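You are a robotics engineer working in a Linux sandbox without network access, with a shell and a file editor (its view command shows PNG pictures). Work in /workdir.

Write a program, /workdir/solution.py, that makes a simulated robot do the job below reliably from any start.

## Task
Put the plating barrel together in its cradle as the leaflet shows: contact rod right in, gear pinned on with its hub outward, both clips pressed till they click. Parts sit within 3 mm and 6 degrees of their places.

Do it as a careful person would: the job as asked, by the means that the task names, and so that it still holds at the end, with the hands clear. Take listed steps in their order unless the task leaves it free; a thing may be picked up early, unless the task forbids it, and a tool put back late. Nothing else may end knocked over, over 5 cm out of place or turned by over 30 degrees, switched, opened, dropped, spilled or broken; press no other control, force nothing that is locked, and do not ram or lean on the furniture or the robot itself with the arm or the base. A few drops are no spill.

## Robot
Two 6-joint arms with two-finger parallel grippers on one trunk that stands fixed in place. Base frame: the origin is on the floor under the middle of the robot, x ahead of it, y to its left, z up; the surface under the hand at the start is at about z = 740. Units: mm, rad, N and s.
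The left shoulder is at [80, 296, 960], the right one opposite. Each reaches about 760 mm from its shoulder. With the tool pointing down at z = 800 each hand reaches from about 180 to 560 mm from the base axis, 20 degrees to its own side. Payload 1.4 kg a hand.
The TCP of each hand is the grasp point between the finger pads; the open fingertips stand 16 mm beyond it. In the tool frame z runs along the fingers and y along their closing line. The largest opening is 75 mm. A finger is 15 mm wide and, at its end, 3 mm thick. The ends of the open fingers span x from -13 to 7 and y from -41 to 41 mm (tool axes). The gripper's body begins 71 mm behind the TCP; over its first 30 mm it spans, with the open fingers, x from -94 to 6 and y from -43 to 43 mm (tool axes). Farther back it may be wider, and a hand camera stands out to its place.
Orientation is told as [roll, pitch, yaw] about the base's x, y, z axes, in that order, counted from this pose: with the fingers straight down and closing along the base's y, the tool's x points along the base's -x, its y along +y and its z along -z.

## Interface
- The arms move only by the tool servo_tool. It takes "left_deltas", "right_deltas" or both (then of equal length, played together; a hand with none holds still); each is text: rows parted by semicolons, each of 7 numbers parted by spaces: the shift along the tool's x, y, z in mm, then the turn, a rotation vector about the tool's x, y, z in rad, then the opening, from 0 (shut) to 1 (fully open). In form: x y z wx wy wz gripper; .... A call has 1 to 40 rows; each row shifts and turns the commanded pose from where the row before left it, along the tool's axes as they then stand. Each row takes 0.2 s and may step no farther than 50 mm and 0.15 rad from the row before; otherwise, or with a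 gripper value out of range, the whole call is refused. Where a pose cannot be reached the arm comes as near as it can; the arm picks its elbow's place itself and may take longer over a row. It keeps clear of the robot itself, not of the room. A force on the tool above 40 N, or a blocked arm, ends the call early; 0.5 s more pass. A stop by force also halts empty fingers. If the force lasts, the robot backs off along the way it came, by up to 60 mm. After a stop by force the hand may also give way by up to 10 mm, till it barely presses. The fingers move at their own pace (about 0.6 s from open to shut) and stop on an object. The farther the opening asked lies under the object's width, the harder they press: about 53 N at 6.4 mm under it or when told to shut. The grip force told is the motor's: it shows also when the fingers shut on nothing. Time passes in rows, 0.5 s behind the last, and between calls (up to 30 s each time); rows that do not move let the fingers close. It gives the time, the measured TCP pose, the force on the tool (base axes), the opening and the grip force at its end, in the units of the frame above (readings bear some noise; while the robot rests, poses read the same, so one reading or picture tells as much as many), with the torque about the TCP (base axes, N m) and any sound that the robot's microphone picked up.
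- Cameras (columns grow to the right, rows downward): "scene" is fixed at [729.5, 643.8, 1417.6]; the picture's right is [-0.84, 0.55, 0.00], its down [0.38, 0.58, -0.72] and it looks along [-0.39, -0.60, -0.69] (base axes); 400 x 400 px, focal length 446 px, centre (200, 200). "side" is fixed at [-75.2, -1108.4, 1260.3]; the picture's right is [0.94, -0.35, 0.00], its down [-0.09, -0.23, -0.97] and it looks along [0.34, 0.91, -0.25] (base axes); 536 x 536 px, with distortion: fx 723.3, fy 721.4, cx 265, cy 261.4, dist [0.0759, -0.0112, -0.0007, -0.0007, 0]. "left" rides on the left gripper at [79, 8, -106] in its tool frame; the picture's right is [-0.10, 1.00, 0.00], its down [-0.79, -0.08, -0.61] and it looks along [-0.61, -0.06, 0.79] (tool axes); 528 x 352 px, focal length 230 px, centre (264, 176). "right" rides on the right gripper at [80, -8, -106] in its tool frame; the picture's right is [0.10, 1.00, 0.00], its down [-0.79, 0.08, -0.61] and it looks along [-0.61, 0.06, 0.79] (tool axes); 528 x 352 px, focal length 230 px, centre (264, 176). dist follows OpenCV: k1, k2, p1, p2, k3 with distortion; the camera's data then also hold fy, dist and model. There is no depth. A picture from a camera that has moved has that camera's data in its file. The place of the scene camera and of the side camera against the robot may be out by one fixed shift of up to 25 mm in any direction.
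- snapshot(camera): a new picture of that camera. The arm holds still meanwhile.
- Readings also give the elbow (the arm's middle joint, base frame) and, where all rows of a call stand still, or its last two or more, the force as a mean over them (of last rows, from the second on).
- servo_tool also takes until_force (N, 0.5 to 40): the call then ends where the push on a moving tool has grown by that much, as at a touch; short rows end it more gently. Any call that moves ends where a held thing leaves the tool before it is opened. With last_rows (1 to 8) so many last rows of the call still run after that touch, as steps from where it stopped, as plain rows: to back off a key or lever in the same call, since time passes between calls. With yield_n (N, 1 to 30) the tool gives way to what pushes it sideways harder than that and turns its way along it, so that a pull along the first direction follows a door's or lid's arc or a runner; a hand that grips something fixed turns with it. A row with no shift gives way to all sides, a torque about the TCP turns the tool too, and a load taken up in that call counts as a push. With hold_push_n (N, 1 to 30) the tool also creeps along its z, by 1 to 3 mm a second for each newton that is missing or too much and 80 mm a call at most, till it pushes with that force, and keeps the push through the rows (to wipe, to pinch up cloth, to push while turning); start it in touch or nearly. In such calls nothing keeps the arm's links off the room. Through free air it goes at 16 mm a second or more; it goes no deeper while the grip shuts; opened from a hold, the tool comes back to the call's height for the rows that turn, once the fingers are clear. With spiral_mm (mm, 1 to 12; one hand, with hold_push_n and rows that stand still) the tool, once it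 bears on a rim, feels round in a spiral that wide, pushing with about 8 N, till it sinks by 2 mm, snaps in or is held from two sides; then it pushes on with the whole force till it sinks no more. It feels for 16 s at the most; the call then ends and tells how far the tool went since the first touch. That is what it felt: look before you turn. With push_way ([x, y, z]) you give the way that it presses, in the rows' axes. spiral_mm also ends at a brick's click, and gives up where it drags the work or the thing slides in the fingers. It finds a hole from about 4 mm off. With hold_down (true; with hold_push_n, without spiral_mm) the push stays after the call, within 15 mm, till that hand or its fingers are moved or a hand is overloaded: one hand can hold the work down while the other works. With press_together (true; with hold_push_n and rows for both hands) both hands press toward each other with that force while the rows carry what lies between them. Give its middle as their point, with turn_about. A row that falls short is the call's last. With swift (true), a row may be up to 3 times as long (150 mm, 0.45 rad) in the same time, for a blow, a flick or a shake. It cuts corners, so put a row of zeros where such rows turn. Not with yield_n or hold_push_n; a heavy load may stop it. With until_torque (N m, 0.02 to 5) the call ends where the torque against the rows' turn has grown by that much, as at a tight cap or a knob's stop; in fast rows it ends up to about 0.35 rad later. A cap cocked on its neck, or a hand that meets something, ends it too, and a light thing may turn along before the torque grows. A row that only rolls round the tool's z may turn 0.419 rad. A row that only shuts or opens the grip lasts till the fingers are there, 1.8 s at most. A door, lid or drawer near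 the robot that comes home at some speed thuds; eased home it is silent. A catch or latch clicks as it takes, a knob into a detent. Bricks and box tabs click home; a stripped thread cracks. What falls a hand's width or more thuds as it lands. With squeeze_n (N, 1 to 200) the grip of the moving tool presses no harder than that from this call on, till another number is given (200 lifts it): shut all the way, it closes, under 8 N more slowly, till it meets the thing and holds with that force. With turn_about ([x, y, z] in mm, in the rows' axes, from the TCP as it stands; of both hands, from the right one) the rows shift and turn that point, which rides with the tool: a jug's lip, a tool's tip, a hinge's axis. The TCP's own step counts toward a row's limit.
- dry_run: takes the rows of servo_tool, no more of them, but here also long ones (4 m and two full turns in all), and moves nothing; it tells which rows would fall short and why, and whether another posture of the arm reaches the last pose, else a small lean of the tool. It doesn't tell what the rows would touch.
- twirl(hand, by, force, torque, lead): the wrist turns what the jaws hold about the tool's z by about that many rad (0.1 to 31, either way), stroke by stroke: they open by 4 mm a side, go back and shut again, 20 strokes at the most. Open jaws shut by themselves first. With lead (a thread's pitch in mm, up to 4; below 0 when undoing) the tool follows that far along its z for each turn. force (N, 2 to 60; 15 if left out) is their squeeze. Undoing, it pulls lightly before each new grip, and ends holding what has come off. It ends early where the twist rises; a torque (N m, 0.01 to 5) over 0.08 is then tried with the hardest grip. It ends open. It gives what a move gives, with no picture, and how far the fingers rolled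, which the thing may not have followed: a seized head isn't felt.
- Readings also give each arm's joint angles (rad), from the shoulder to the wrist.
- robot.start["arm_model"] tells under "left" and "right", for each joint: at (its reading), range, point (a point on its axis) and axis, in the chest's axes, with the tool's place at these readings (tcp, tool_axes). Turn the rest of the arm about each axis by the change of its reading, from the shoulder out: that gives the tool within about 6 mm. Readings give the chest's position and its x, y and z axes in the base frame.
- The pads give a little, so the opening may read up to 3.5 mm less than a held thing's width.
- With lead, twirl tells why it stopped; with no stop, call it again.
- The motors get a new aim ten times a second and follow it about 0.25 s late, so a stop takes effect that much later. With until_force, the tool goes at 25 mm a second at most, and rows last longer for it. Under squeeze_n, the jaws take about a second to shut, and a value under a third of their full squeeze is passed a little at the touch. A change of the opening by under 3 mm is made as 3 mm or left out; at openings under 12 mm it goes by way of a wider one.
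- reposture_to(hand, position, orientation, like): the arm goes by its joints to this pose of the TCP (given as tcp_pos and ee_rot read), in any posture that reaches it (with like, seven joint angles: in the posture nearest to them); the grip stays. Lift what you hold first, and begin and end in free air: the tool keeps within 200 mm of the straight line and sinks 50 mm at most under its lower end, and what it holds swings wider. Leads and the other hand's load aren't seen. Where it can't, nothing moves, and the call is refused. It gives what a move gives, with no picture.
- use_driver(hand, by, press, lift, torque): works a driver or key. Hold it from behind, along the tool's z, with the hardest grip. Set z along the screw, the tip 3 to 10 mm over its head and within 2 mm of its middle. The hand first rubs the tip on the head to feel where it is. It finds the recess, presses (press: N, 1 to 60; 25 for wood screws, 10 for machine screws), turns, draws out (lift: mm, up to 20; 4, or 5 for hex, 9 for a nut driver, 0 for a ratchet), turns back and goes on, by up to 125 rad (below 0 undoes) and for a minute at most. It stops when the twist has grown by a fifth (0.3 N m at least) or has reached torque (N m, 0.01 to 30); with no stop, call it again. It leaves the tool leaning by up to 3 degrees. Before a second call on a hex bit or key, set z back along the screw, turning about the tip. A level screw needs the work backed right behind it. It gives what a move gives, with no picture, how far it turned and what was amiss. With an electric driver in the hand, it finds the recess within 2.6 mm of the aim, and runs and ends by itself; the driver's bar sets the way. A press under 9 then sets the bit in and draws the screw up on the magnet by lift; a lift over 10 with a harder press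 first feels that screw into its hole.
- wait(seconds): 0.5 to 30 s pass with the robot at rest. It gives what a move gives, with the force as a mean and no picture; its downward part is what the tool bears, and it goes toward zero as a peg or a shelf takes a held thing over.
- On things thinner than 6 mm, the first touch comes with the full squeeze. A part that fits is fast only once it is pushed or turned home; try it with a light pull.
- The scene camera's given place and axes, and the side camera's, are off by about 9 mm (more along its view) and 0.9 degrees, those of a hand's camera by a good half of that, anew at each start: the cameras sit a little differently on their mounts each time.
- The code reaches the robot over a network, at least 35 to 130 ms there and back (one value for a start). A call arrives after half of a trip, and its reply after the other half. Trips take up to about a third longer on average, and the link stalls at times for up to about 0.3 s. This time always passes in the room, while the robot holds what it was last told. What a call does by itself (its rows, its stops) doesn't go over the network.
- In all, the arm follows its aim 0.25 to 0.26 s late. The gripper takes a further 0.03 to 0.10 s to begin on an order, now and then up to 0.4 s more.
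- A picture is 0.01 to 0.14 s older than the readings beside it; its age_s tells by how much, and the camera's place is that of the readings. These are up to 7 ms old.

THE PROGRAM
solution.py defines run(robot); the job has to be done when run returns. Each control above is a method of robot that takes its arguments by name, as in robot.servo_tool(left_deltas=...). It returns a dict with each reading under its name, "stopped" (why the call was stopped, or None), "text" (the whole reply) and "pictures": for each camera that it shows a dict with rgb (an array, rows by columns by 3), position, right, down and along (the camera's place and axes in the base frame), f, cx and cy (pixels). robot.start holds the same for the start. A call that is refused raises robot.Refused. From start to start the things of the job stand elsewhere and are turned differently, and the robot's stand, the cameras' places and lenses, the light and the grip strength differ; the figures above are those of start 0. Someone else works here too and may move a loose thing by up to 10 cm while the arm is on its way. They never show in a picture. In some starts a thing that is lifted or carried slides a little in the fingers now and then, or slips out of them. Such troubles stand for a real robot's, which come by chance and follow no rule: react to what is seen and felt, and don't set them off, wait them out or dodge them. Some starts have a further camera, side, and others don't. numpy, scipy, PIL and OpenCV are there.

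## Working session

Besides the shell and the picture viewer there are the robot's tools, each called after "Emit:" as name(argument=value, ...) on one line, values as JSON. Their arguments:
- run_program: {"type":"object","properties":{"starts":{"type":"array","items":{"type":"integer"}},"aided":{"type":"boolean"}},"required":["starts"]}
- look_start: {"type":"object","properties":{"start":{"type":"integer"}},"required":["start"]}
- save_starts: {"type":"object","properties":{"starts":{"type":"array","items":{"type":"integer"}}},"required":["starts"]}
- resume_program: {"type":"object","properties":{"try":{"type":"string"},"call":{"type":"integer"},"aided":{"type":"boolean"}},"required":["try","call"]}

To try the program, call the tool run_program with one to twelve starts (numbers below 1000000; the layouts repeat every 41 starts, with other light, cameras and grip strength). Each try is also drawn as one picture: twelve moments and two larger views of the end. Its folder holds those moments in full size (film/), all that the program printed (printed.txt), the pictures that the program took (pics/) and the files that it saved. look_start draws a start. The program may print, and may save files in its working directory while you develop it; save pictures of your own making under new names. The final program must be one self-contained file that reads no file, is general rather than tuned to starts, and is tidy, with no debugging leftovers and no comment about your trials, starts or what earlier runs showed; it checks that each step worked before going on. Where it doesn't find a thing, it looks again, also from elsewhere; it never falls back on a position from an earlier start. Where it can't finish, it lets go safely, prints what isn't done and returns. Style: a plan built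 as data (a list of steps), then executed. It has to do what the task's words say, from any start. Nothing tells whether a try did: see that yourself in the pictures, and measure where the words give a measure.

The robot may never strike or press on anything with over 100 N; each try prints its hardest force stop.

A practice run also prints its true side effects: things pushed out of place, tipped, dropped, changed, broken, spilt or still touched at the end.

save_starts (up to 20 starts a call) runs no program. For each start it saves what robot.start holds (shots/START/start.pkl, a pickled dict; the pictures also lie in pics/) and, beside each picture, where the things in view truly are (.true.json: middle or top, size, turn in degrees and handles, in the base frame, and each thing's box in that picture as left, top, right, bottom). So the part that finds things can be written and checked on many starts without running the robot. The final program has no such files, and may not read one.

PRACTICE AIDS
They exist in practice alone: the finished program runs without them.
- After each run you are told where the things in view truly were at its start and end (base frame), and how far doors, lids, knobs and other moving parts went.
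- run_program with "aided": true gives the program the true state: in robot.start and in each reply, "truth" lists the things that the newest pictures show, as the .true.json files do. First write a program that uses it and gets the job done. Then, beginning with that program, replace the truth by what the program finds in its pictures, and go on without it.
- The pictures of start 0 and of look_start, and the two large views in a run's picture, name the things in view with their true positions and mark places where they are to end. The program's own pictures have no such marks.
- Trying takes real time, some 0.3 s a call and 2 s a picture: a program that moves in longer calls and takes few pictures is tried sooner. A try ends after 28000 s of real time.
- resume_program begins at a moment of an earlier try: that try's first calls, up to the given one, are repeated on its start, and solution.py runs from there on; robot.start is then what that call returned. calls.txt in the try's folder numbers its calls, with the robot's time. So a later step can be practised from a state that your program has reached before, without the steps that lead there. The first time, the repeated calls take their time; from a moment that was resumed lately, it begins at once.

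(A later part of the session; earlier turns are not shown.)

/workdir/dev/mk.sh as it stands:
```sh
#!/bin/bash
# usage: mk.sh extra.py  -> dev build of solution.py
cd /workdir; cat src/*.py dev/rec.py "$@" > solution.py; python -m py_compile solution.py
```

```bash
cd /workdir; cat src/g_look.py src/h_plan.py
```

```text
def from_above(steepness):
    return lambda directions: -np.abs(directions[:, 2] - steepness)


class Looker(Mover):
    """Finds the drum, by it the errors of the arms and of their cameras, and then the loose parts."""

    def __init__(self, robot):
        super().__init__(robot)
        self.sights = [Sight(arm, robot.start["pictures"][hand]) for hand, arm in self.arms.items()]
        self.drum = None
        unknown = blocks(((200, 1200), (-900, 900), (TABLE, TABLE + 130)))
        unknown.solid([(x, y, z) for x, z in ((510, TABLE), (1200, TABLE), (1200, 1660)) for y in (-900, 900)])
        self.fixtures["unknown"] = (unknown, HERE)

    def snap(self, arm):
        return Sight(arm, self.robot.snapshot(camera=arm.hand)["pictures"][arm.hand])

    def in_the_way(self, but=()):
        """The things that are known well enough to count as covers."""
        fixed = [each for name, each in self.fixtures.items() if name not in ("robot", "unknown", *but)]
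        return fixed + [(thing.kind.shape, thing.pose) for thing in self.things
                        if thing.trust > 0.3 and thing.state != "held" and thing not in but]

    def vantages(self, arm, target, distances, margin, count=1500):
        """Free postures in which the hand's camera has the target clear of the fingers, and the camera's poses."""
        draw = self.random.uniform
        turns = (spin(2, draw(-np.pi, np.pi, count)) @ spin(0, self.random.normal(0, 0.35, count))
                 @ spin(1, draw(-0.9, 0.7, count)) @ DOWN @ arm.mount)
        rays = unit(np.c_[draw(-0.25, 0.25, count), draw(-0.42, -0.2, count), np.ones(count)])
        turns[:, :3, 3] = target
        cameras = turns @ shift(-rays * draw(*distances, (count, 1)))
        postures, reach = arm.reach(cameras @ inv(arm.mount))
        good = (reach > 0.12) & (postures[:, 2] > -1.1)
        good[good] = self.room(arm, postures[good], 75, alone=not self.other(arm).thing) > margin
        return postures[good], cameras[good]

    def take(self, arm):
        """Make way for this arm, unless the other is at work."""
        if not self.other(arm).thing:
            self.park(self.other(arm))

    def look_at(self, target, distances, liking, but=()):
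        """Take a picture of the target with a free hand; liking rates the directions from the target to the camera."""
        blockers, choices = self.in_the_way(but), []
        blockers += [(gripper_shape(arm.side, arm.width), arm.tool()) for arm in self.arms.values() if arm.thing]
        for arm in self.arms.values():
            if arm.thing:
                continue
            postures, cameras = self.vantages(arm, target, distances, 24)
            merits = (liking(unit(cameras[:, :3, 3] - target)) + self.random.normal(0, 0.04, len(cameras))
                      - 0.06 * np.abs(postures - arm.posture).max(1) + 0.1 * arm.side * np.tanh((target[1] - self.drum[1, 3]) / 100))
            for k in np.argsort(-merits)[:60]:
                eye = cameras[k, :3, 3]
                if not any(shape.hides(put(inv(pose), eye), put(inv(pose), target[None]))[0] for shape, pose in blockers):
                    choices.append((merits[k], arm, postures[k]))
                    break
        if not choices:
            return None
        _, arm, posture = max(choices, key=lambda choice: choice[0])
        self.take(arm)
        arm.opening = 75
        self.travel(arm, posture)
        return self.snap(arm)

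    # ---- the drum and the arms' errors

    def seat_camera(self, arm):
        """Where the camera sits on the hand, from the fingers in its pictures."""
        pictures = [s.picture for s in self.sights if s.arm is arm and s.width > 74]
        edges = gripper_shape(arm.side, 75)
        edges.solids = []
        nominal = inv(nominal_mount(arm.side))
        moves = shift(*combos(np.arange(-12, 12.1, 1.5), np.arange(-12, 12.1, 1.5), np.arange(-21, 22, 3)))
        guesses = [inv(arm.mount)] + pictures[-1].search(edges, nominal, moves, keep=2)
        fits = [Fit(edges, pictures, (), guess, nominal, sure(8, 8, 8, 0.008, 0.008, 0.008), (2.5, 1.5, 1, 0.7, 0.5))
                for guess in guesses]
        arm.mount = inv(max(fits, key=lambda fit: fit.quality).pose)

    def spot_drum(self, sight, places, reach):
        prior = sure(*[reach] * 3, *[reach / 600] * 3)
        fit = max((sight.fit(DRUM, place, sight.covers(), prior, reach, (4, 2.5, 1.5, 1, 0.7, 0.5)) for place in places),
                  key=lambda fit: fit.quality * min(1, fit.amount / 100))
        if fit.quality > 0.37 and fit.amount > 100:
            sight.drum = fit
        return sight.drum

    def calibrate(self):
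        """The drum's place and the arms' errors that best explain all sights of the drum."""
        groups = []
        for arm in self.arms.values():
            seen = [s for s in self.sights if s.arm is arm and s.drum]
            spread = [np.linalg.inv(s.drum.information + sure(*[9] * 3, *[0.05] * 3))
                      + np.diag(np.square([0.4] * 3 + [0.002] * 3)) for s in seen]
            groups.append((arm, np.array([s.posture for s in seen]), np.array([s.drum.pose for s in seen]), spread))

        def unpack(x):
            return shift(x[36], x[37], TABLE + 68) @ spin(2, x[38]), x[:36].reshape(2, 18) * Arm.DOUBT

        def misses(x):
            drum, errors = unpack(x)
            out = [x[:36]]
            for (arm, postures, views, spread), e in zip(groups, errors):
                if len(views):
                    miss = untwist(inv(arm.frames(postures, e)[-1] @ arm.mount @ views) @ drum)
                    out.append(np.linalg.solve(np.linalg.cholesky(spread), miss[..., None]).ravel())
            return np.concatenate(out)

        guess = np.r_[np.concatenate([arm.errors / Arm.DOUBT for arm in self.arms.values()]), self.drum[:2, 3], 0]
        self.drum, errors = unpack(least_squares(misses, guess, loss="soft_l1", f_scale=2.5, x_scale="jac").x)
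        for arm, e in zip(self.arms.values(), errors):
            arm.errors = e
        self.fixtures.update(drum=(DRUM, self.drum), jig=(JIG, self.drum))

    def find_drum(self):
        middle = (490, 50, TABLE + 68)
        places = shift(*combos((-95, 0, 95), (-100, 0, 100), [0])) @ shift(middle)
        for attempt in range(6):
            arm = self.arms[HANDS[attempt % 2]]
            postures, cameras = self.vantages(arm, middle, (340, 400), 40)
            steep = unit(cameras[:, :3, 3] - middle)[:, 2]
            self.take(arm)
            self.travel(arm, postures[np.argmax(steep - 0.15 * np.abs(postures - arm.posture).max(1))], 40)
            sight = self.snap(arm)
            self.sights.append(sight)
            self.seat_camera(arm)
            if self.spot_drum(sight, places, 60):
                self.drum = sight.camera @ sight.drum.pose
                self.calibrate()
                unknown = blocks(((-300, 600), (-900, 900), (-68, 22)))
                unknown.solid([(x, y, z) for x, z in ((130, -68), (325, 200), (600, 200), (600, -68)) for y in (-330, 330)])
                self.fixtures["unknown"] = (unknown, self.drum)
                return
        raise Trouble("the drum was not found")

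    def learn_arm(self, arm, wanted=7):
        """Look at the drum in very different postures."""
        self.take(arm)
        for attempt in range(wanted + 5):
            seen = [s.posture for s in self.sights if s.arm is arm and s.drum]
            if len(seen) >= wanted:
                break
            margin = 25 if len(seen) > 2 else 45
            postures, _ = self.vantages(arm, self.drum[:3, 3], (210, 330), margin)
            novelty = np.linalg.norm((postures[:, None] - np.array(seen or [arm.posture])) * [3, 2, 2, 1, 1.5, 0.7], axis=2)
            effort = np.abs(postures - arm.posture).max(1)
            self.travel(arm, postures[np.argmax(np.minimum(novelty.min(1), 2.2) * bool(seen) - 0.35 * effort)], margin)
            self.sights.append(self.snap(arm))
            if not seen:
                self.seat_camera(arm)
            if self.spot_drum(self.sights[-1], [self.drum], 20 if len(seen) > 2 else 45):
                self.calibrate()
        if len(seen) < 4:
            raise Trouble(f"the {arm.hand} camera did not show the drum")
        self.seat_camera(arm)
        self.calibrate()
        self.learn_cast(arm)

    def learn_cast(self, arm):
        """The chroma that this camera gives to the lit parts of the drum."""
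        points, samples = put(self.drum, np.c_[tuple(combos(range(-21, 22, 7), range(-66, 67, 6), (0, 20, 45)))]), []
        for sight in self.sights:
            if sight.arm is arm and sight.drum:
                pixels = sight.picture.project(put(inv(sight.camera), points[sight.shows(points, sight.covers())]))
                light = sight.picture.at(sight.picture.rgb, pixels).max(1)
                samples.append(sight.picture.at(sight.picture.chroma, pixels)[(light > np.median(light)) & (light < 245)])
        arm.cast = np.median(np.vstack(samples), 0)

    def find_leaflet(self):
        """The leaflet is only an obstacle. Without a clear sight of it, all the room behind the drum counts as one."""
        x, y, yaw = combos(np.arange(125, 200, 4), np.arange(-130, 131, 5), np.arange(-5, 6) * DEG)
        poses, marks, total = self.drum @ shift(x, y, -68) @ spin(2, yaw), 0, 0
        for sight in self.sights:
            back = inv(sight.camera)
            points, _, normals, weights = sight.picture.outline(LEAFLET, back @ poses[len(poses) // 2],
                                                                sight.covers(self.in_the_way()))
            if len(points) > 10:
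                marks += weights.sum() * sight.picture.agreement(sight.picture.project(put(back @ poses, points)),
                                                                 normals, weights, 2.5)
                total += weights.sum()
        self.leaflet_mark = np.max(marks) / total
        self.fixtures["leaflet"] = (LEAFLET, poses[np.argmax(marks)])

    # ---- the loose parts

    def on_table(self, point):
        x, y, _ = put(inv(self.drum), point)
        return -200 < x < 400 and -560 < y < 340

    def scan(self, sight, kinds):
        """Bring the places of the loose parts of these kinds up to date from one picture."""
        for kind in kinds:
            things = [thing for thing in self.things if thing.kind is kind and thing.state == "loose"]
            covers = sight.covers(self.in_the_way(things), 2.0) if things else None
            for thing in things:
                if thing.pose is not None and sight.distance(thing.middle) < 330:
                    mark, pose = sight.judge(kind, thing.pose, covers, 5)
                    if mark > 0.36:
                        self.note(thing, sight, mark, pose)
                    elif sight.shows(put(thing.pose, kind.marks), covers).mean() > 0.8:
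                        thing.trust *= 0.4
            for patch in sight.leads(kind, covers) if things else ():
                if any(thing.sight is sight and thing.trust > 0.45 and sight.explains(kind, thing.pose, patch) > 0.6
                       for thing in things) or not self.on_table(sight.on_level(patch, TABLE + 10).mean(0)):
                    continue
                mark, pose = sight.recognise(kind, kind.rests[0], patch, covers)
                for rest in kind.rests[1:] if any(thing.upset for thing in things) else ():
                    other, lying = sight.recognise(kind, rest, patch, covers)
                    if other > 1.15 * mark:
                        mark, pose = other / 1.1, lying
                if mark > 0.28:
                    near = [thing for thing in things if thing.pose is not None
                            and np.linalg.norm(thing.middle - put(pose, kind.middle)) < 0.45 * kind.size]
                    self.note(min(near or things, key=lambda thing: thing.trust), sight, mark, pose, True)

    def note(self, thing, sight, mark, pose, rival=False):
        trust = mark * min(1, 240 / sight.distance(pose[:3, 3])) ** 0.5
        if trust > thing.trust * (1 if rival or thing.sight is sight else 0.85):
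            thing.pose, thing.trust, thing.sight = pose, trust, sight
            kind = thing.kind
            if kind.holder and abs(pose[2, 3] - TABLE - kind.rests[0][2, 3]) < 3.5 and not thing.moved:
                self.fixtures[kind.name + " holder"] = (kind.holder, pose)

    def search(self, found, near=None, looks=14):
        """Look over the table, first around the place given, till found() holds."""
        spots = put(self.drum, np.c_[tuple(combos(range(-165, 300, 25), range(-480, 320, 25), [-58]))])
        centre, width = (put(self.drum, (0, -50, 0)), (170, 270)) if near is None else (near, (110, 110))
        unseen = 1 / (1 + (((spots - centre)[:, :2] / width) ** 2).sum(1)) ** 2
        unseen[clearance(spots[:, None], 0, [(*self.fixtures[name], 0) for name in ("drum", "leaflet")]) < 8] = 0
        close = np.linalg.norm(spots[:, None] - spots, axis=2) < 110
        for _ in range(looks):
            if found():
                break
            best = np.argmax((close @ unseen) * (unseen > 0.3 * unseen.max()))
            sight = self.look_at(spots[best], (220, 300), from_above(0.95))
            if sight is None:
                unseen[close[best]] *= 0.2
                continue
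            self.scan(sight, KINDS)
            rays = spots - sight.camera[:3, 3]
            plain = (np.linalg.norm(rays, axis=1) < 380) & (unit(rays)[:, 2] < -0.6)
            unseen[plain & sight.shows(spots, sight.covers(self.in_the_way(), 6))] *= 0.12

    def survey(self):
        self.find_drum()
        for arm in self.arms.values():
            self.learn_arm(arm)
        self.find_leaflet()
        self.search(lambda: all(thing.trust > 0.33 for thing in self.things), looks=9)
        del self.fixtures["unknown"]

    def locate(self, kind):
        """A loose part of this kind, freshly seen from close by."""
        things = [thing for thing in self.things if thing.kind is kind and thing.state == "loose"]
        for attempt in range(5):
            thing = max(things, key=lambda thing: thing.trust)
            if thing.trust < 0.25:
                thing.upset = True
                self.search(lambda: max(each.trust for each in things) > 0.25, None if thing.pose is None else thing.middle)
                thing = max(things, key=lambda thing: thing.trust)
                if thing.trust < 0.25:
                    break
            reach = 120 + 0.5 * kind.size
            sight = self.look_at(thing.middle, (reach, reach + 50), from_above(0.75 if kind is BAFFLE else 0.92), things)
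            if sight:
                for each in things:
                    each.trust = min(each.trust, 0.33)
                self.scan(sight, [kind] + [other for other in KINDS if other is not kind])
                seen = [each for each in things if each.sight is sight and each.trust > 0.33]
                if seen:
                    thing = max(seen, key=lambda each: each.trust)
                    thing.pose = sight.tell_apart(kind, thing.pose, sight.covers(self.in_the_way([thing])))[1]
                    return thing
            thing.trust *= 0.7
        raise Trouble(f"the {kind.name} was not found")


# ---------------------------------------------------------------- choosing hands and grips

@dataclass(eq=False)
class Choice:
    merit: float
    arm: Arm
    grip: int             # the number of one of the part's grips
    goal: np.ndarray      # the part's pose: in the drum's frame for a seat, in the room's for the table


class Planner(Looker):
    LIFT = 42.0     # the height from which parts are approached, and to which they are lifted
    HOVER = 26.0    # the distance from the mouth to which they are carried
    SPARE = 11.0    # by so much the fingers are opened wider than a part

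    def fitness(self, arm, ways, widths, but, close=()):
        """How well the arm can go through each row of tool poses; minus infinity where it cannot."""
        postures, reach = arm.reach(ways)
        reach, merits = reach.min(1), np.full(len(ways), -np.inf)
        good = (reach > 0.07) & (np.abs(np.diff(postures, axis=1)).max((1, 2)) < 0.7) & (postures[..., 2].min(1) > -1.2)
        for width in np.unique(widths[good]):
            some = np.flatnonzero(good & (widths == width))
            some = some[self.room(arm, postures[some], width, but=but, alone=True).min(1) > 0.3]
            wide = self.room(arm, postures[some], width, but=(*but, *close), alone=True).min(1)
            merits[some] = 2 * np.minimum(reach[some], 0.3) + 0.1 * np.minimum(wide, 10)
        return merits

    def on_the_table(self, arm, thing, poses, grips):
        """The fitness of grips (by number) for taking the thing up from poses, or setting it down there."""
        tools = poses @ thing.kind.grips[grips]
        ways = shift(0, 0, np.array([0, 0.35, 1]) * self.LIFT) @ tools[:, None]
        return self.fitness(arm, ways, thing.kind.widths[grips] + self.SPARE, [thing], ["table", thing.kind.name + " holder"])

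    def at_the_seat(self, arm, thing, step):
        """For each grip the best fitness for putting the part in, and the seat's turn that gives it."""
        kind = thing.kind
        seats = step.seat @ kind.turns
        usable = np.flatnonzero(np.isfinite(kind.shorts))
        depths = np.linspace(kind.shorts[usable], step.entry + self.HOVER, 3).T
        ways = self.drum @ shift(-depths[..., None] * step.way) @ (seats[:, None] @ kind.grips[usable])[:, :, None]
        ways = ways.reshape(-1, 3, 4, 4)
        close = ["drum"] + [other for other in self.things if other.state == "placed"]
        merits = np.full((len(seats), len(kind.grips)), -np.inf)
        merits[:, usable] = self.fitness(arm, ways, np.tile(kind.widths[usable] + 7, len(seats)), [thing], close).reshape(len(seats), -1)
        return merits.max(0), seats[merits.argmax(0)]

    def choose(self, thing, step):
        """The best hand and grip to put the thing in; else to set it down where one will do. True for the former."""
        kind, every = thing.kind, np.arange(len(thing.kind.grips))
        options = [(arm, self.on_the_table(arm, thing, thing.pose, every) - kind.costs, *self.at_the_seat(arm, thing, step))
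                   for arm in self.arms.values()]
        choices = []
        for arm, taking, placing, seats in options:
            merits = taking + placing + self.random.normal(0, 0.02, len(every))
            k = merits.argmax()
            choices.append(Choice(merits[k], arm, k, seats[k]))
        direct = max(choices, key=lambda choice: choice.merit)
        if direct.merit > 0.3:
            return direct, True
        detour = self.detour(thing, options)
        if detour.merit > direct.merit + 0.8 and (thing.detours < 2 or direct.merit == -np.inf):
            return detour, False
        if direct.merit == -np.inf:
            raise Trouble(f"no hand can take the {kind.name}")
        return direct, True

    def free_places(self, thing, rest, count):
        """Poses on the table, in front of the drum or beside it, well away from other things."""
        draw = self.random.uniform
        poses = (self.drum @ shift(draw(-140, 100, 3000), draw(-300, 280, 3000), -68) @ spin(2, draw(-np.pi, np.pi, 3000))
                 @ shift(-put(rest, thing.kind.middle) * [1, 1, 0]) @ rest)
        balls = put(poses, thing.kind.balls[:, :3])
        inside = put(inv(self.drum), balls.reshape(-1, 3)).reshape(balls.shape)
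        free = clearance(balls, 2.0, self.obstacles([thing])) > 18
        return poses[free & (inside[..., 0].min(1) > -155) & (inside[..., 1].max(1) < 295)][:count]

    def detour(self, thing, options):
        """A way to set the thing down elsewhere, so that it can be taken anew and put in."""
        kind, best = thing.kind, Choice(-np.inf, None, 0, None)

        def few(merits, rest, count):
            balls = hand_balls(30)
            lowest = (put(rest @ kind.grips, balls[:, :3])[..., 2] - balls[:, 3]).min(1)
            merits = np.where(lowest > 0.3, merits, -np.inf) + self.random.normal(0, 0.25, len(merits))
            return [k for k in np.argsort(-merits)[:count] if merits[k] > -np.inf]

        def best_for(arm, poses, grips, merits):
            pose, grip = combos(np.arange(len(poses)), np.array(grips, int))
            table = (self.on_the_table(arm, thing, poses[pose], grip) + merits[grip]).reshape(len(poses), -1)
            return table.max(1), np.array(grips)[table.argmax(1)]

        for rest in kind.rests[bool(kind.holder):]:
            poses = self.free_places(thing, rest, 200)
            again = np.full(len(poses), -np.inf)
            for arm, _, placing, _ in options:
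                grips = few(placing - kind.costs, rest, 24)
                if grips and len(poses):
                    again = np.maximum(again, best_for(arm, poses, grips, placing - kind.costs)[0])
            poses, again = poses[again > -np.inf], again[again > -np.inf]
            for arm, taking, _, _ in options:
                grips = few(taking, rest, 24)
                if grips and len(poses):
                    merits, grips = best_for(arm, poses, grips, taking)
                    merits = np.minimum(merits, again) + 0.2 * again
                    k = merits.argmax()
                    if merits[k] > best.merit:
                        best = Choice(merits[k], arm, grips[k], poses[k])
        return best
```

```bash
cd /workdir; cat src/i_handle.py src/j_assemble.py
```

```text
# ---------------------------------------------------------------- taking parts up and setting them down

class Handler(Planner):
    PADS = np.array([0.0, 0.0, 10.0])

    def miss(self, arm, tool, point):
        return put(tool, point) - put(arm.tool(), point)

    def back_out(self, arm):
        """Leave a tight place by the straight way that was noted on going in."""
        way_out, arm.way_out = arm.way_out, None
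        if way_out is not None:
            self.glide(arm, way_out)

    def relax(self, arm):
        """Stop pressing on anything."""
        arm.trim = np.zeros(6)
        self.follow(arm, np.array([arm.posture]), rest=1)

    def lower(self, arm, tool, point):
        """Come down to a pose from above; gives how far above it the hand was held up."""
        self.aim(arm, shift(0, 0, 20) @ tool, point, tries=2)
        for height in (13, 7, 3, 0):
            goal = shift(0, 0, height) @ tool
            self.glide(arm, goal, rest=0)
            lag = -self.miss(arm, goal, point)[2]
            if lag > 3:
                break
            self.correct(arm, goal, point, EZ)
        return height + lag

    def take_up(self, thing, choice):
        arm, kind = choice.arm, thing.kind
        grip, width = kind.grips[choice.grip], kind.widths[choice.grip]
        above = arm.reach(shift(0, 0, self.LIFT) @ thing.pose @ grip)[0]
        self.take(arm)
        arm.opening = next((wide for wide in (75, 60, 45) if wide > width + self.SPARE
                            and self.room(arm, above[None], wide, but=[thing])[0] > 6), width + self.SPARE)
        self.travel(arm, above)
        sight = self.snap(arm)
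        mark, pose = sight.judge(kind, thing.pose, sight.covers(self.in_the_way([thing])), 6)
        far, turn = gap(pose, thing.pose)
        if mark < 0.28 or far > 8 or turn > 0.15:
            thing.trust *= 0.5
            self.scan(sight, [kind])
            raise Trouble(f"the {kind.name} is not where it was")
        thing.pose = pose
        tool = shift(0, 0, -0.8) @ pose @ grip
        arm.opening, arm.way_out = width + self.SPARE, shift(0, 0, self.LIFT) @ tool
        if self.lower(arm, tool, self.PADS) > 4.5:
            raise Trouble(f"the fingers met something above the {kind.name}")
        x, _, z = inv(grip)[:3, :3] @ inv(pose)[:3, :3] @ self.miss(arm, pose @ grip, self.PADS)
        self.grip(arm, 0)
        thing.moved = True
        if not (width - 4.5 < arm.width < width + 2.5 or np.isinf(kind.shorts[choice.grip]) and 8 < arm.width < 53):
            self.grip(arm, max(width + self.SPARE, arm.width + 6))
            raise Trouble(f"the fingers missed the {kind.name}")
        thing.state, arm.thing, arm.held, arm.gripped = "held", thing, shift(x, 0, z) @ inv(grip), arm.width
        self.back_out(arm)
        self.see_held(self.snap(arm))

    def see_held(self, sight):
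        """Bring the part's pose in the hand up to date; it may have slid along the pads."""
        arm = sight.arm
        kind, eye = arm.thing.kind, inv(arm.mount)
        covers, view = sight.covers(self.in_the_way(), 0.0), eye @ arm.held
        prior = turned(sure(2, 0.6, 2, 0.025, 0.05, 0.025), shift(-self.PADS) @ arm.held)
        x, z, turn = combos(np.arange(-9, 9.1, 1.5), np.arange(-6, 12.1, 1.5), np.arange(-0.4, 0.41, 0.025))
        slides = eye @ shift(x, 0, z) @ about(self.PADS, spin(1, turn)) @ arm.mount
        fits = [Fit(kind.shape, sight.picture, covers, guess, guess, prior, (2.5, 1.5, 1, 0.7, 0.5))
                for guess in [view] + sight.picture.search(kind.shape, view, slides, covers)]
        marks = [fit.quality * min(1, 0.4 + sight.paint(kind, fit.pose, covers)[0]) for fit in fits]
        best = int(np.argmax(np.array(marks) * np.r_[1.12, np.ones(len(fits) - 1)]))
        if marks[best] > 0.2:
            arm.held = arm.mount @ fits[best].pose
        return marks[best]

    def let_go(self, arm, spare):
        """Open the fingers and back out; the part stays where it is."""
        thing = arm.thing
        self.relax(arm)
        thing.pose, thing.state, arm.thing = arm.tool() @ arm.held, "loose", None
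        self.grip(arm, arm.width + 2 + spare)
        self.back_out(arm)

    def set_down(self, arm, pose):
        tool = shift(0, 0, -1) @ pose @ inv(arm.held)
        above = shift(0, 0, self.LIFT) @ tool
        self.travel(arm, arm.reach(above)[0])
        arm.way_out = above
        self.lower(arm, tool, self.PADS)
        arm.thing.trust = 0.4
        self.let_go(arm, self.SPARE - 2)

    def recover(self):
        """After trouble: note what was lost, and bring the hands into free air."""
        for arm in self.arms.values():
            if arm.thing and (arm.width < 0.6 * arm.gripped or "left the tool" in self.heard):
                thing, arm.thing = arm.thing, None
                fallen = put(arm.tool() @ arm.held, thing.kind.middle)
                thing.pose, thing.state, thing.trust = shift(fallen[0], fallen[1], TABLE) @ thing.kind.rests[-1], "loose", 0.0
            try:
                self.back_out(arm)
            except Trouble as trouble:
                print(trouble)
        self.heard = ""


# ---------------------------------------------------------------- putting parts in

class Assembler(Handler):
    TRIES = 8
    FEELERS = [(0, 0), (0, 0), (0.9, 0), (-0.9, 0), (0, 0.9), (0, -0.9), (1.3, 1.3), (-1.3, -1.3), (1.3, -1.3), (-1.3, 1.3)]

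    def __init__(self, robot):
        super().__init__(robot)
        self.done = {}

    def see_drum(self, sight, step):
        """The drum's frame as this picture shows it; for a clip, by the door that it straddles."""
        held = [(arm.thing.kind.shape, arm.tool() @ arm.held) for arm in self.arms.values() if arm.thing]
        held += [(gripper_shape(arm.side, arm.width), arm.tool()) for arm in self.arms.values() if arm is not sight.arm]
        covers = sight.covers(self.in_the_way(["drum"]) + held, 0.8)
        fit = sight.fit(DRUM, self.drum, covers, sure(2, 2, 2, 0.01, 0.01, 0.01), 4)
        drum = sight.camera @ fit.pose if fit.quality > 0.25 and fit.amount > 40 else self.drum
        for under, door in self.done.items():
            if step.clicks and door.kind is DOOR:
                covers = sight.covers(self.in_the_way(["drum", door]) + held, 0.8)
                fit = sight.fit(DOOR.shape, drum @ under.seat, covers, sure(1, 1, 0.7, 0.008, 0.008, 0.012), 0)
                if fit.quality > 0.25:
                    drum = sight.camera @ fit.pose @ inv(under.seat)
        return drum

    def watch(self, arm, step, drum):
        """Let the other hand see, from two sides, how the held part stands to the drum; corrects the hold by that."""
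        kind = arm.thing.kind
        part = inv(drum) @ arm.tool() @ arm.held
        known = turned(sure(2.5, 2.5, 2.5, 0.025, 0.025, 0.025), shift(-self.PADS) @ arm.held)
        target, avoided = put(arm.tool() @ arm.held, kind.tip), [step.way]
        for _ in range(2):
            sight = self.look_at(target, (170, 270), lambda directions: -((directions @ np.transpose(avoided)) ** 2).sum(1))
            if sight is None:
                break
            avoided.append(unit(sight.camera[:3, 3] - target))
            seen = self.see_drum(sight, step)
            others = [(shape, seen @ inv(self.drum) @ pose) for shape, pose in self.in_the_way()]
            hand = (gripper_shape(arm.side, arm.width), seen @ part @ inv(arm.held))
            fit = sight.fit(kind.shape, seen @ part, sight.covers(others + [hand], 1.5), known, 5)
            if fit.quality > 0.3:
                part, known = inv(seen) @ sight.camera @ fit.pose, known + fit.information
        arm.held = inv(arm.tool()) @ drum @ part
        self.park(self.other(arm))

    def slide(self, arm, step, tool_at, point, start, end, mouth):
        """Go along the step's way in small strides, till the end or till something holds; gives the depth reached."""
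        way, depth = self.drum[:3, :3] @ step.way, start
        while True:
            depth = max(end, depth - (2 if abs(depth - mouth) < 6 or depth < 7 else 4))
            self.glide(arm, tool_at(depth), rest=0)
            lag = self.miss(arm, tool_at(depth), point) @ way
            reached = depth + lag
            if depth <= end or lag > (3.5 if reached > mouth - 3 else max(3.5, step.push)):
                return reached
            if step.clicks and "click" in self.heard:
                end = max(end, min(depth, reached) - 2)
            if reached > mouth + 1:
                self.correct(arm, tool_at(depth), point, way)

    def put_in(self, arm, step, seat, short):
        """Bring the held part to its seat, or as near as its grip allows, and let go."""
        kind, drum, aside = step.kind, self.drum, np.zeros(3)
        across = circle(np.zeros(3), step.way, 1, 4)[:2]

        def tool_at(depth):
            return drum @ shift(aside - depth * step.way) @ seat @ inv(arm.held)

        def measure():
            sight = self.snap(arm)
            self.see_held(sight)
            return self.see_drum(sight, step)

        self.travel(arm, arm.reach(tool_at(step.entry + self.HOVER))[0])
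        drum = measure()
        for attempt, feeler in enumerate(self.FEELERS):
            aside = feeler @ across
            arm.way_out = tool_at(step.entry + self.HOVER)
            self.aim(arm, tool_at(step.entry + 8), put(arm.held, kind.tip))
            if attempt < 2:
                drum = measure()
                if attempt or step.watched:
                    self.watch(arm, step, drum)
            self.aim(arm, tool_at(step.entry + 6), put(arm.held, kind.tip), 0.6)
            self.heard = ""
            reached = self.slide(arm, step, tool_at, put(arm.held, kind.tip), step.entry + 6, short or -step.push, step.entry)
            if reached < short + 3:
                thing = arm.thing
                arm.way_out = tool_at(max(reached + 32, min(step.entry, 45)))
                self.let_go(arm, 5)
                thing.state, thing.trust = "placed", 1.0
                return
        raise Trouble(f"the {kind.name} would not go in")

    def inspect(self, step, thing):
        """Look at a part in its seat; gives its depth, or None where it is not seen on its way in."""
        kind = step.kind
        corners_ = put(self.drum @ step.seat, np.vstack(kind.shape.hulls))
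        top = np.r_[put(self.drum @ step.seat, kind.heel[0])[:2], corners_[:, 2].max() + 2]
        sight = self.look_at(top, (150, 200), from_above(0.7 if step.way[2] else 0.9), [thing])
        if sight is None:
            return None
        drum = self.see_drum(sight, step)
        others = [(DRUM, drum)] + [(other.kind.shape, drum @ inv(self.drum) @ other.pose)
                                   for other in self.done.values() if other is not thing]
        covers, back = sight.covers(others, -0.3), inv(sight.camera) @ drum
        prior = turned(sure(*(1.2 + 3 * np.abs(step.way)), 0.04, 0.04, 0.04), frame(step.seat[:3, :3], np.zeros(3)))
        found = []
        for depth in np.arange(0, min(step.entry + 5, 64), 3.0):
            view = back @ shift(-depth * step.way) @ step.seat
            fit = Fit(kind.shape, sight.picture, covers, view, view, prior, (2, 1.2, 0.7, 0.5))
            found.append((fit.quality * min(1, 0.4 + sight.paint(kind, fit.pose, covers)[0]), inv(back) @ fit.pose))
        mark, pose = max(found, key=lambda each: each[0])
        off = pose[:3, 3] - step.seat[:3, 3]
        depth = -off @ step.way
        if mark < 0.25 or np.linalg.norm(off + depth * step.way) > 3.5 or gap(pose, step.seat)[1] > 0.15:
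            return None
        thing.pose = self.drum @ pose
        return depth

    def press(self, step, thing, depth):
        """Push a part home with the fingertips."""
        heel, opening = step.kind.heel
        rolls, leans = combos(np.arange(24) * 15 * DEG, np.arange(-42, 73, 6) * DEG)
        tools = step.seat @ frame(np.c_[EY, np.cross(inv(step.seat)[:3, :3] @ step.way, EY), inv(step.seat)[:3, :3] @ step.way]
                                  if step.kind is not ROD else np.c_[EX, EZ, -EY], heel) @ spin(2, rolls) @ spin(1, -leans)
        tips = np.c_[np.where(leans > 0, 7.0, -6.5) * np.minimum(1, np.abs(leans) / 0.1), 0 * leans, 16.2 + 0 * leans]
        tools = tools @ shift(-tips)
        ways = self.drum @ shift(-np.outer([0, depth + 4, depth + self.HOVER], step.way)) @ tools[:, None]
        close = ["drum"] + list(self.done.values())
        merits = [self.fitness(arm, ways, np.full(len(ways), opening), [thing], close) - np.abs(leans - 0.2)
                  for arm in self.arms.values()]
        hand, k = np.unravel_index(np.argmax(merits), (2, len(ways)))
        if merits[hand][k] == -np.inf:
            raise Trouble(f"no hand can press the {step.kind.name}")
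        arm, drum = self.arms[HANDS[hand]], self.drum

        def tool_at(at):
            return drum @ shift(-at * step.way) @ tools[k]

        self.take(arm)
        arm.opening = opening
        self.travel(arm, arm.reach(tool_at(depth + self.HOVER))[0])
        drum = self.see_drum(self.snap(arm), step)
        arm.way_out, self.heard = tool_at(depth + self.HOVER), ""
        self.aim(arm, tool_at(depth + 6), tips[k])
        self.slide(arm, step, tool_at, tips[k], depth + 6, -step.push - 1, depth + 4)
        self.back_out(arm)

    def settle(self, step, thing):
        """See that a part that was put in is home; press it if it isn't."""
        for attempt in range(4):
            depth = self.inspect(step, thing)
            if depth is None:
                depth = self.inspect(step, thing)
            if depth is None:
                thing.state, thing.trust = "loose", 0.0
                raise Trouble(f"the {step.kind.name} is not in its place")
            if depth < 1.6:
                return
            self.press(step, thing, depth)
        raise Trouble(f"the {step.kind.name} would not go home")

    def carry_out(self, step):
        thing = None
        for _ in range(self.TRIES):
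            try:
                for arm in self.arms.values():
                    if arm.thing:
                        self.set_down(arm, arm.thing.pose)
                while thing is None or thing.state != "placed":
                    thing = self.locate(step.kind)
                    choice, direct = self.choose(thing, step)
                    self.take_up(thing, choice)
                    if direct:
                        self.put_in(choice.arm, step, choice.goal, step.kind.shorts[choice.grip])
                    else:
                        thing.detours += 1
                        self.set_down(choice.arm, choice.goal)
                self.settle(step, thing)
                self.done[step] = thing
                return
            except Trouble as trouble:
                print(f"{step.name}: {trouble}")
                self.recover()
        raise Trouble(f"gave up on the {step.kind.name}")

    def finish(self):
        """Set down what is still held and take the hands away."""
        for arm in self.arms.values():
            for _ in range(2):
                try:
                    if arm.thing:
                        self.set_down(arm, arm.thing.pose)
                    self.park(arm)
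                    break
                except Trouble as trouble:
                    print(trouble)
                    self.recover()


def run(robot):
    assembler = Assembler(robot)
    try:
        assembler.survey()
        for step in PLAN:
            assembler.carry_out(step)
    except Trouble as trouble:
        print(trouble)
    assembler.finish()
    undone = [step.name for step in PLAN if step not in assembler.done]
    print("Not done: " + "; ".join(undone) if undone else "The barrel is put together.")
```

```bash
cd /workdir; cat dev/rec.py dev/x4.py dev/env.py dev/sub.py; cat dev/layouts.py | head -40
```

```text
# development only: records every call
import pickle as _pk,time as _tm
np.set_printoptions(suppress=True,precision=2,linewidth=200)
class Rec:
    def __init__(s,robot):
        s._r=robot;s.start=robot.start;s.Refused=robot.Refused;s.log=[];s.notes=[];s.t=0;s.truth={};s._t(robot.start)
    def _t(s,r):
        names={t['name'] for t in r.get('truth') or []}
        for n in names:
            L=[t for t in r['truth'] if t['name']==n]
            if len(L)>=len(s.truth.get(n,[])): s.truth[n]=L
    def __getattr__(s,name):
        def call(**kw):
            r=getattr(s._r,name)(**kw);s.t=r.get('t',s.t);s._t(r)
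            k=dict(r)
            if name!='snapshot': k.pop('pictures',None)
            s.log.append((name,kw,k));return r
        return call
    def note(s,**kw): s.notes.append(dict(n=len(s.log),**kw))
    def save(s): _pk.dump(dict(start=s.start,log=s.log,notes=s.notes),open('log.pkl','wb'))
# development only: traces
_run=run;_T0=_tm.process_time();_KN={BAFFLE:'baffle plate',ROD:'contact rod',GEAR:'drive gear',PIN:'lock pin',DOOR:'barrel door',CLIP:'door clip'}
_F=[];_Fi=Fit.__init__
def _fi(s,shape,pictures,covers,*a):
    _Fi(s,shape,pictures,covers,*a);s.shape,s.covers,s.picture=shape,covers,pictures;_F.append(s);del _F[:-60]
    if shape is not DRUM and len(getattr(pictures,'fits',range(99)))<20: pictures.fits.append(s)
Fit.__init__=_fi
def _log(s,*a):
    with open('trace.txt','a') as f: print('%3d %4.0fs'%(len(s.robot.log),s.robot.t),*a,file=f)
def _over(s,sight,tag,pick):
    L=[f for f in _F if f.picture is sight.picture and pick(f)]
    if L:
        f=L[-1];s.robot.note(tag=tag,pic=sight.n,px=sight.picture.outline(f.shape,f.pose,f.covers)[1].astype(np.float32),q=f.quality,view=f.pose);return f
def _v(x,n=1): return '['+' '.join('%.*f'%(n,a) for a in x)+']'
def _d(A,B): x=untwist(inv(A)@B);return _v(x[:3])+_v(x[3:]/DEG)
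_As=Assembler
class Assembler(_As):
    def snap(s,arm):
        g=super().snap(arm);g.n=len(s.robot.log)-1;s.last=g;g.fits=g.picture.fits=[];getattr(s,'watched',[]).append(g)
        s.robot.note(tag='snap',pic=g.n,hand=arm.hand,posture=g.posture,width=g.width,errors=arm.errors,mount=arm.mount,cast=arm.cast,drum=s.drum,held=arm.held if arm.thing else None,
            things=[(KINDS.index(t.kind),t.pose,t.trust,t.state) for t in s.things],fixtures={k:v[1] for k,v in s.fixtures.items()});return g
    def err(s,t):
        T=s.robot.truth
        if t.pose is None or _KN[t.kind] not in T or 'barrel drum' not in T: return ''
        if not hasattr(s,'off'): s.off=s.drum[:3,3]-(np.array(T['barrel drum'][0]['centre'])+[0,13,-6])
        return min((t.middle-s.off-np.r_[x['centre'],750][:3] for x in T[_KN[t.kind]]),key=np.linalg.norm).round(1)
    def survey(s):
        super().survey();_log(s,'survey cpu %.0f'%(_tm.process_time()-_T0),'drum',_v(s.drum[:3,3]),'leaflet %.2f'%s.leaflet_mark,_v((inv(s.drum)@s.fixtures['leaflet'][1])[:2,3],0),'q',_v([g.drum.quality if g.drum else 0 for g in s.sights[2:]],2),'cast',[_v(a.cast,2) for a in s.arms.values()])
        for t in s.things: _log(s,'  ',t.kind.name,'%.2f'%t.trust,'' if t.pose is None else _v(put(inv(s.drum),t.middle),0),s.err(t))
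    def locate(s,kind):
        t=super().locate(kind);_log(s,'locate',kind.name,'%.2f'%t.trust,_v(put(inv(s.drum),t.middle),0),s.err(t));_over(s,t.sight,'locate',lambda f:np.allclose(t.sight.camera@f.pose,t.pose));return t
    def choose(s,t,step):
        c,d=super().choose(t,step);k=t.kind;T=t.pose@k.grips[c.grip]
        _log(s,'choose',c.arm.hand,'direct' if d else 'detour','merit %.1f width %.0f lean %.0f spot'%(c.merit,k.widths[c.grip],np.degrees(np.arcsin(-T[2,0]))),'cpu %.0f'%(_tm.process_time()-_T0));s.cur=t;s.was=t.pose;return c,d
    def lower(s,arm,tool,point):
        if not arm.thing:
            f=_over(s,s.last,'pregrasp',lambda f:np.allclose(s.last.camera@f.pose,s.cur.pose));_log(s,' pregrasp q %.2f'%(f.quality if f else 0),_d(s.was,s.cur.pose),s.err(s.cur))
        h=super().lower(arm,tool,point);_log(s,' lower %.1f'%h,'miss',_v(s.miss(arm,tool,point)),'F',_v(arm.force,0));return h
    def grip(s,arm,o,**k): super().grip(arm,o,**k);_log(s,' grip %.0f -> %.1f'%(o,arm.width))
    def see_held(s,g):
        a=g.arm;H=a.held;m=super().see_held(g);_over(s,g,'held',lambda f:np.allclose(a.mount@f.pose,a.held));k=a.thing.kind
        _log(s,' held %.2f'%m,'tip',_v(put(a.held,k.tip)-put(H,k.tip)),'turn',_v(untwist(a.held@inv(H))[3:]/DEG),'w %.1f'%a.width);return m
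    def see_drum(s,g,step):
        D=super().see_drum(g,step);L=[f for f in _F if f.picture is g.picture and f.shape is DRUM];f=max(L,key=lambda f:f.quality*min(1,f.amount/100)**.5);_over(s,g,'drum',lambda x:x is f)
        e=_over(s,g,'door',lambda f:f.shape is DOOR.shape) if step.clicks else None;p=put(step.seat,step.kind.tip)-step.entry*step.way
        _log(s,' drum %.2f/%.0f'%(f.quality,f.amount),'door %.2f'%e.quality if e else '','mouth',_v(put(D,p)-put(s.drum,p)),_v(untwist(inv(s.drum)@D)[3:]/DEG));s.D=D;return D
    def slide(s,arm,step,tool_at,point,start,end,mouth,**k):
        g=s.glide;rows=[];way=s.drum[:3,:3]@step.way
        def glide(arm,tool,*a,**kw):
            g(arm,tool,*a,**kw);m=s.miss(arm,tool,point);d=(put(tool_at(0),point)-put(tool,point))@way;r=s.robot.log[-1][2]
            rows.append('%.0f:%.1f%s%s'%(d,d+m@way,_v(np.delete(-m,np.abs(way).argmax())),'F%.0f'%(-arm.force@way))+('*' if 'click' in r['text'] else ''))
        s.glide=glide
        try: return super().slide(arm,step,tool_at,point,start,end,mouth,**k)
        finally:
            del s.glide;_log(s,' slide',' '.join(rows if len(rows)<16 else rows[:9]+['..']+rows[-5:]));s.robot.note(tag='slide',rows=rows)
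    def inspect(s,step,t):
        d=super().inspect(step,t);g=s.last;back=inv(g.camera)@s.D;L=[f for f in _F if f.picture is g.picture and f.shape is step.kind.shape]
        if L:
            f=max(L,key=lambda f:f.quality*min(1,.4+g.paint(step.kind,f.pose,f.covers)[0]));_over(s,g,'inspect',lambda x:x is f);P=inv(back)@f.pose
            tr=[(np.round(np.array(x['centre'])+getattr(s,'off',0)-s.drum[:3,3],1).tolist(),x['yaw'],x.get('tilt')) for x in s.robot.truth.get(_KN[step.kind],[]) if len(x['centre'])==3]
            _log(s,'inspect',None if d is None else '%.1f'%d,'q %.2f'%f.quality,_v(P[:3,3]-step.seat[:3,3]),_v(untwist(P@inv(step.seat))[3:]/DEG),tr)
        return d
    def watch(s,a,step,drum):
        H=a.held;s.watched=[];super().watch(a,step,drum);k=step.kind;q=[]
        for g in s.watched:
            L=[f for f in g.fits if f.shape is k.shape];f=max(L,key=lambda f:f.quality*min(1,f.amount/100)**.5);q.append('%.2f/%.0f'%(f.quality,f.amount)+_v(unit(g.camera[:3,3]-put(a.tool()@H,k.tip))))
            s.robot.note(tag='watch',pic=g.n,px=g.picture.outline(f.shape,f.pose,f.covers)[1].astype(np.float32),q=f.quality,view=f.pose)
        _log(s,' watch',*q,'tip',_v(put(a.tool()@a.held,k.tip)-put(a.tool()@H,k.tip)),'turn',_v(untwist(a.tool()@a.held@inv(a.tool()@H))[3:]/DEG))
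    def press(s,*a): _log(s,'press');super().press(*a)
    def recover(s):
        _log(s,'TROUBLE',repr(__import__('sys').exc_info()[1]));super().recover()
def run(robot):
    R=Rec(robot)
    try: _run(R)
    finally: R.save();print('t %.0f cpu %.0f'%(R.t,_tm.process_time()-_T0))
import glob,pickle,sys,time,os
for f in sorted(glob.glob('/workdir/src/*.py')): exec(compile(open(f).read(),f,'exec'))
np.set_printoptions(suppress=True,precision=2,linewidth=200)
def draw(pic,items,sc=3,crop=None,gain=1.0):
    im=cv2.resize((255*(pic.rgb[...,::-1]/255)**(1/gain)).astype(np.uint8),None,fx=sc,fy=sc,interpolation=cv2.INTER_CUBIC)
    for U,col in items:
        for u in U: cv2.circle(im,tuple(np.round(((u+.5)*sc-.5)*16).astype(int)),12,col,-1,cv2.LINE_AA,4)
    if crop is not None: im=im[int(max(0,crop[1])*sc):int(crop[3]*sc),int(max(0,crop[0])*sc):int(crop[2]*sc)]
    return im
def tile(ims,cols,path='/workdir/v/m.png',labels=None):
    H=max(i.shape[0] for i in ims);W=max(i.shape[1] for i in ims);rows=(len(ims)+cols-1)//cols
    M=np.zeros((rows*H,cols*W,3),np.uint8)
    for k,i in enumerate(ims):
        M[k//cols*H:k//cols*H+i.shape[0],k%cols*W:k%cols*W+i.shape[1]]=i
        if labels: cv2.putText(M,str(labels[k]),(k%cols*W+3,k//cols*H+14),0,0.5,(0,255,255),1)
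    cv2.imwrite(path,M)
def sub(f,a,b):
    s=open('/workdir/'+f).read();assert s.count(a)>=1,(f,a);open('/workdir/'+f,'w').write(s.replace(a,b))
import json,glob,numpy as np
def layout(s):
    th={}
    for f in glob.glob(f'/workdir/shots/{s}/pics/*.true.json'):
        for t in json.load(open(f))['things']:
            th.setdefault(t['name'],{})[tuple(t['centre'])]=t
    th={k:list(v.values()) for k,v in th.items()};D=None
    for n,o in(('barrel drum',(0,13)),('baffle plate',(120,-130)),('contact rod',(-100,-173))):
        if n in th: D=np.array(th[n][0]['centre'][:2])+o;break
    return D,th
if __name__=='__main__':
  for s in range(40):
    D,th=layout(s)
    if D is None: print(s,list(th));continue
    o=f'{s:2d} D {D[0]:.0f},{D[1]:4.0f} '
    for n in('barrel door','drive gear','lock pin','door clip'):
        for t in th.get(n,[]):
            c=np.array(t['centre'][:2])-D;o+=f"|{n.split()[1][0]} {c[0]:4.0f},{c[1]:4.0f},{t['yaw']:4.0f}"
    ex=[n for n in th if n not in('barrel door','drive gear','lock pin','door clip','barrel drum','baffle plate','contact rod')]
    for n in ex:
        t=th[n][0];c=np.array(t['centre'][:2])-D;o+=f"|{n[:4]} {c[0]:4.0f},{c[1]:4.0f},{t['yaw']:4.0f}"
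    print(o)
```

```bash
cd /workdir; dev/mk.sh dev/x4.py; python dev/layouts.py | head -42
```

```text
 0 D 495, 100 |d    1, 199,-110|g -104,-118,  91|p   64,-138, 153|c -101,-182, -83|c  -32,-227, 180
 1 D 495, 100 |d -140, -44,  89|g -128,-192, 155|p   82,-133, -29|c  -25,-170, 131|c   52,-311,-159
 2 D 445,   0 |d -151, -33,  99|g -150,-168,  33|p  -64,-192,  85|c    2,-178,-149|c    5,-304, -67
 3 D 445, 100 |d  -33, 218, 158|g -133,-106,-126|p   22,-285, -62|c   11,-231,  59|c  -61,-200,-141|barr  255,  31, -93
 4 D 445, -50 |d -131,   4, -88|g  -74,-199,  -5|p  192,-264,-154|c   19,-222,-180|c -100,-295, 177
 5 D 395,  50 |d  109, -55,-102|g -103,-252,  -4|p  192,-241,-155|c  -19,-188,  28|c   48,-191, 161|barr  276,  36, -92
 6 D 395, 100 |d -137, -17, 110|g -156,-196, -86|p  105, -23,  26|c  -35,-170, -22|c  -98,-192,-178|barr  276, -77, -88
 7 D 445,   0 |d -123, -34, -74|g -105,-214,-165|p   81,-155, -10|c    0,-187, -93|c  -91,-301,   2
 8 D 445,  50 |d   -4, 197, -52|g -112, -82, -11|p   75,-111,-168|c -154,-173,  12|c  -19,-286, -84
 9 D 545,   0 |d -130, -75, 148|g  -18,-185,-105|p  126,-115, -11|c   71,-182,  16|c  -41,-295, 174
10 D 545, 100 |d -118,  14, -73|g -129,-145, -67|p   94, -99, -96|c  -24,-163,-110|c    9,-316, -25
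11 D 445,   0 |d -127,  41,-164|g -127,-134,-138|p   86,-123,  87|c  -60,-227,-154|c   60,-244,-102
12 D 395,   0 |d  -90, 235, 180|g -118,-283,-117|p   94, -85,-129|c -110, -90,  22|c  -38,-179,  67
13 D 545, 100 |d -124,  -3, -78|g -102,-215, -30|p   36,-338,  98|c   25,-203,  95|c  -27,-305, -34
14 D 495, -50 |d   11, 201,  75|g  -50,-132,  95|p  103, -79, 179|c -107,-212, -70|c  -38,-269, -56
15 D 495,  50 |d   -4, 189, 111|g -110,-131, 114|p  154,-278,-109|c   10,-235, -63|c    9,-286,-107
16 D 395,   0 |d -132,   1, -70|g -138,-137, -32|p  126,-260, -29|c   92, -95, -58|c  -55,-175, -16
17 D 495,   0 |d -139,  13, -93|g  -48,-148,  74|p  165,-269,  47|c   34,-174,-162|c  -47,-305, -50
18 D 395,   0 |d -137,  11,-122|g  -88,-234,-156|p   89,-320,-109|c  -52,-160,-121|c    3,-279, -21
19 D 495,   0 |d  116, -57,  77|g -131, -42,  96|p   49,-177,-167|c  -79,-168,  72|c -136,-226,-174
20 D 595,  50 |d -100,  14,  96|g -128,-128, -78|p   42,-115, -69|c  -26,-163, -94|c -107,-264,-178
21 D 395, 100 |d -122,  10, -53|g  -88,-189, -91|p  -60,-334,  76|c    3,-240,  98|c    0,-176, 123|barr  260,  -4, -91
22 D 445, 150 |d -115,   3,-111|g  -98,-249,  67|p  102, -86,-126|c  -37,-167,  48|c   36,-190, -86|barr  261, -25, -91
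23 D 395,  50 |d -137,  26,-129|g -143,-143, 106|p  -69,-176, -80|c  108,-104,  -2|c   12,-206, 146
24 D 495,   0 |d -119,  12,  83|g -129,-280,  80|p   86,-148,-177|c  -41,-177,   9|c  -38,-310,  -4
25 D 545,   0 |d -130,   3, -72|g -114,-176,  58|p   89, -87, 177|c  -10,-217,-148|c  -26,-288, 140
26 D 495,  50 |d  -74, 209, 179|g -104,-136,-134|p   91,-112, 135|c   31,-217, -36|c  -73,-298,-177
27 D 395, 150 |d -127,  41,-172|g -144,-131,   6|p   98,  -3, 176|c   51,-156, -76|c -121,-190, -90|barr  236, -30, -91
28 D 495, 100 |d -118, -47, 101|g -128,-186, -75|p  255,-242,-143|c    1,-204,-116|c  -38,-295, -69
29 D 495,   0 |d -137,  23,-103|g -142,-200, -97|p   48,-345, -40|c   12,-203,-146|c  -11,-292, 178
30 D 395, 150 |d -138,  12,  75|g -126,-283, -56|p   17,-207, -12|c  -49,-187, -99|c   36,-289, -24|barr  275, -55, -90
31 D 445, -50 |d -149,  14,  66|g  -73,-162,-173|p  128,-127,-104|c   76,-217,  53|c  -35,-261, 123
32 D 495,  50 |d -124,   5,-112|g -131,-203, -12|p   85,-290, -41|c    9,-198,-115|c -127,-293, -60
33 D 495,   0 |d  -70, 250, 169|g -121,-122,  11|p  109, -74, 144|c  -72,-215,-109|c  -92,-306,   1
34 D 495,   0 |d -132, -22, -80|g -135,-187,  52|p   12,-314, 111|c    9,-238, -28|c  -49,-209,-163
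35 D 445,   0 |d -152,  27, -85|g -138,-205, 152|p   98, -46, 122|c  -40,-195,-139|c   41,-255, -94
36 D 545, 100 |d   -7,-356, -11|g -106, -98, -58|p   46,-272,   2|c    1,-166, 155|c -137,-198, 169
37 D 545,   0 |d -115, -32, 100|g -104,-243, -40|p  -12,-188,  86|c -129,-158,-127|c    7,-269,  76
38 D 445,   0 |d  -94, 201, 162|g -155,-246, 149|p  103,-124,-174|c   28,-172, -87|c  -43,-240,-144
39 D 445,  50 |d   -4, 198,-137|g -124,-105, -20|p   33,-281,-163|c   97,-144,  97|c  117,-265, 111
```

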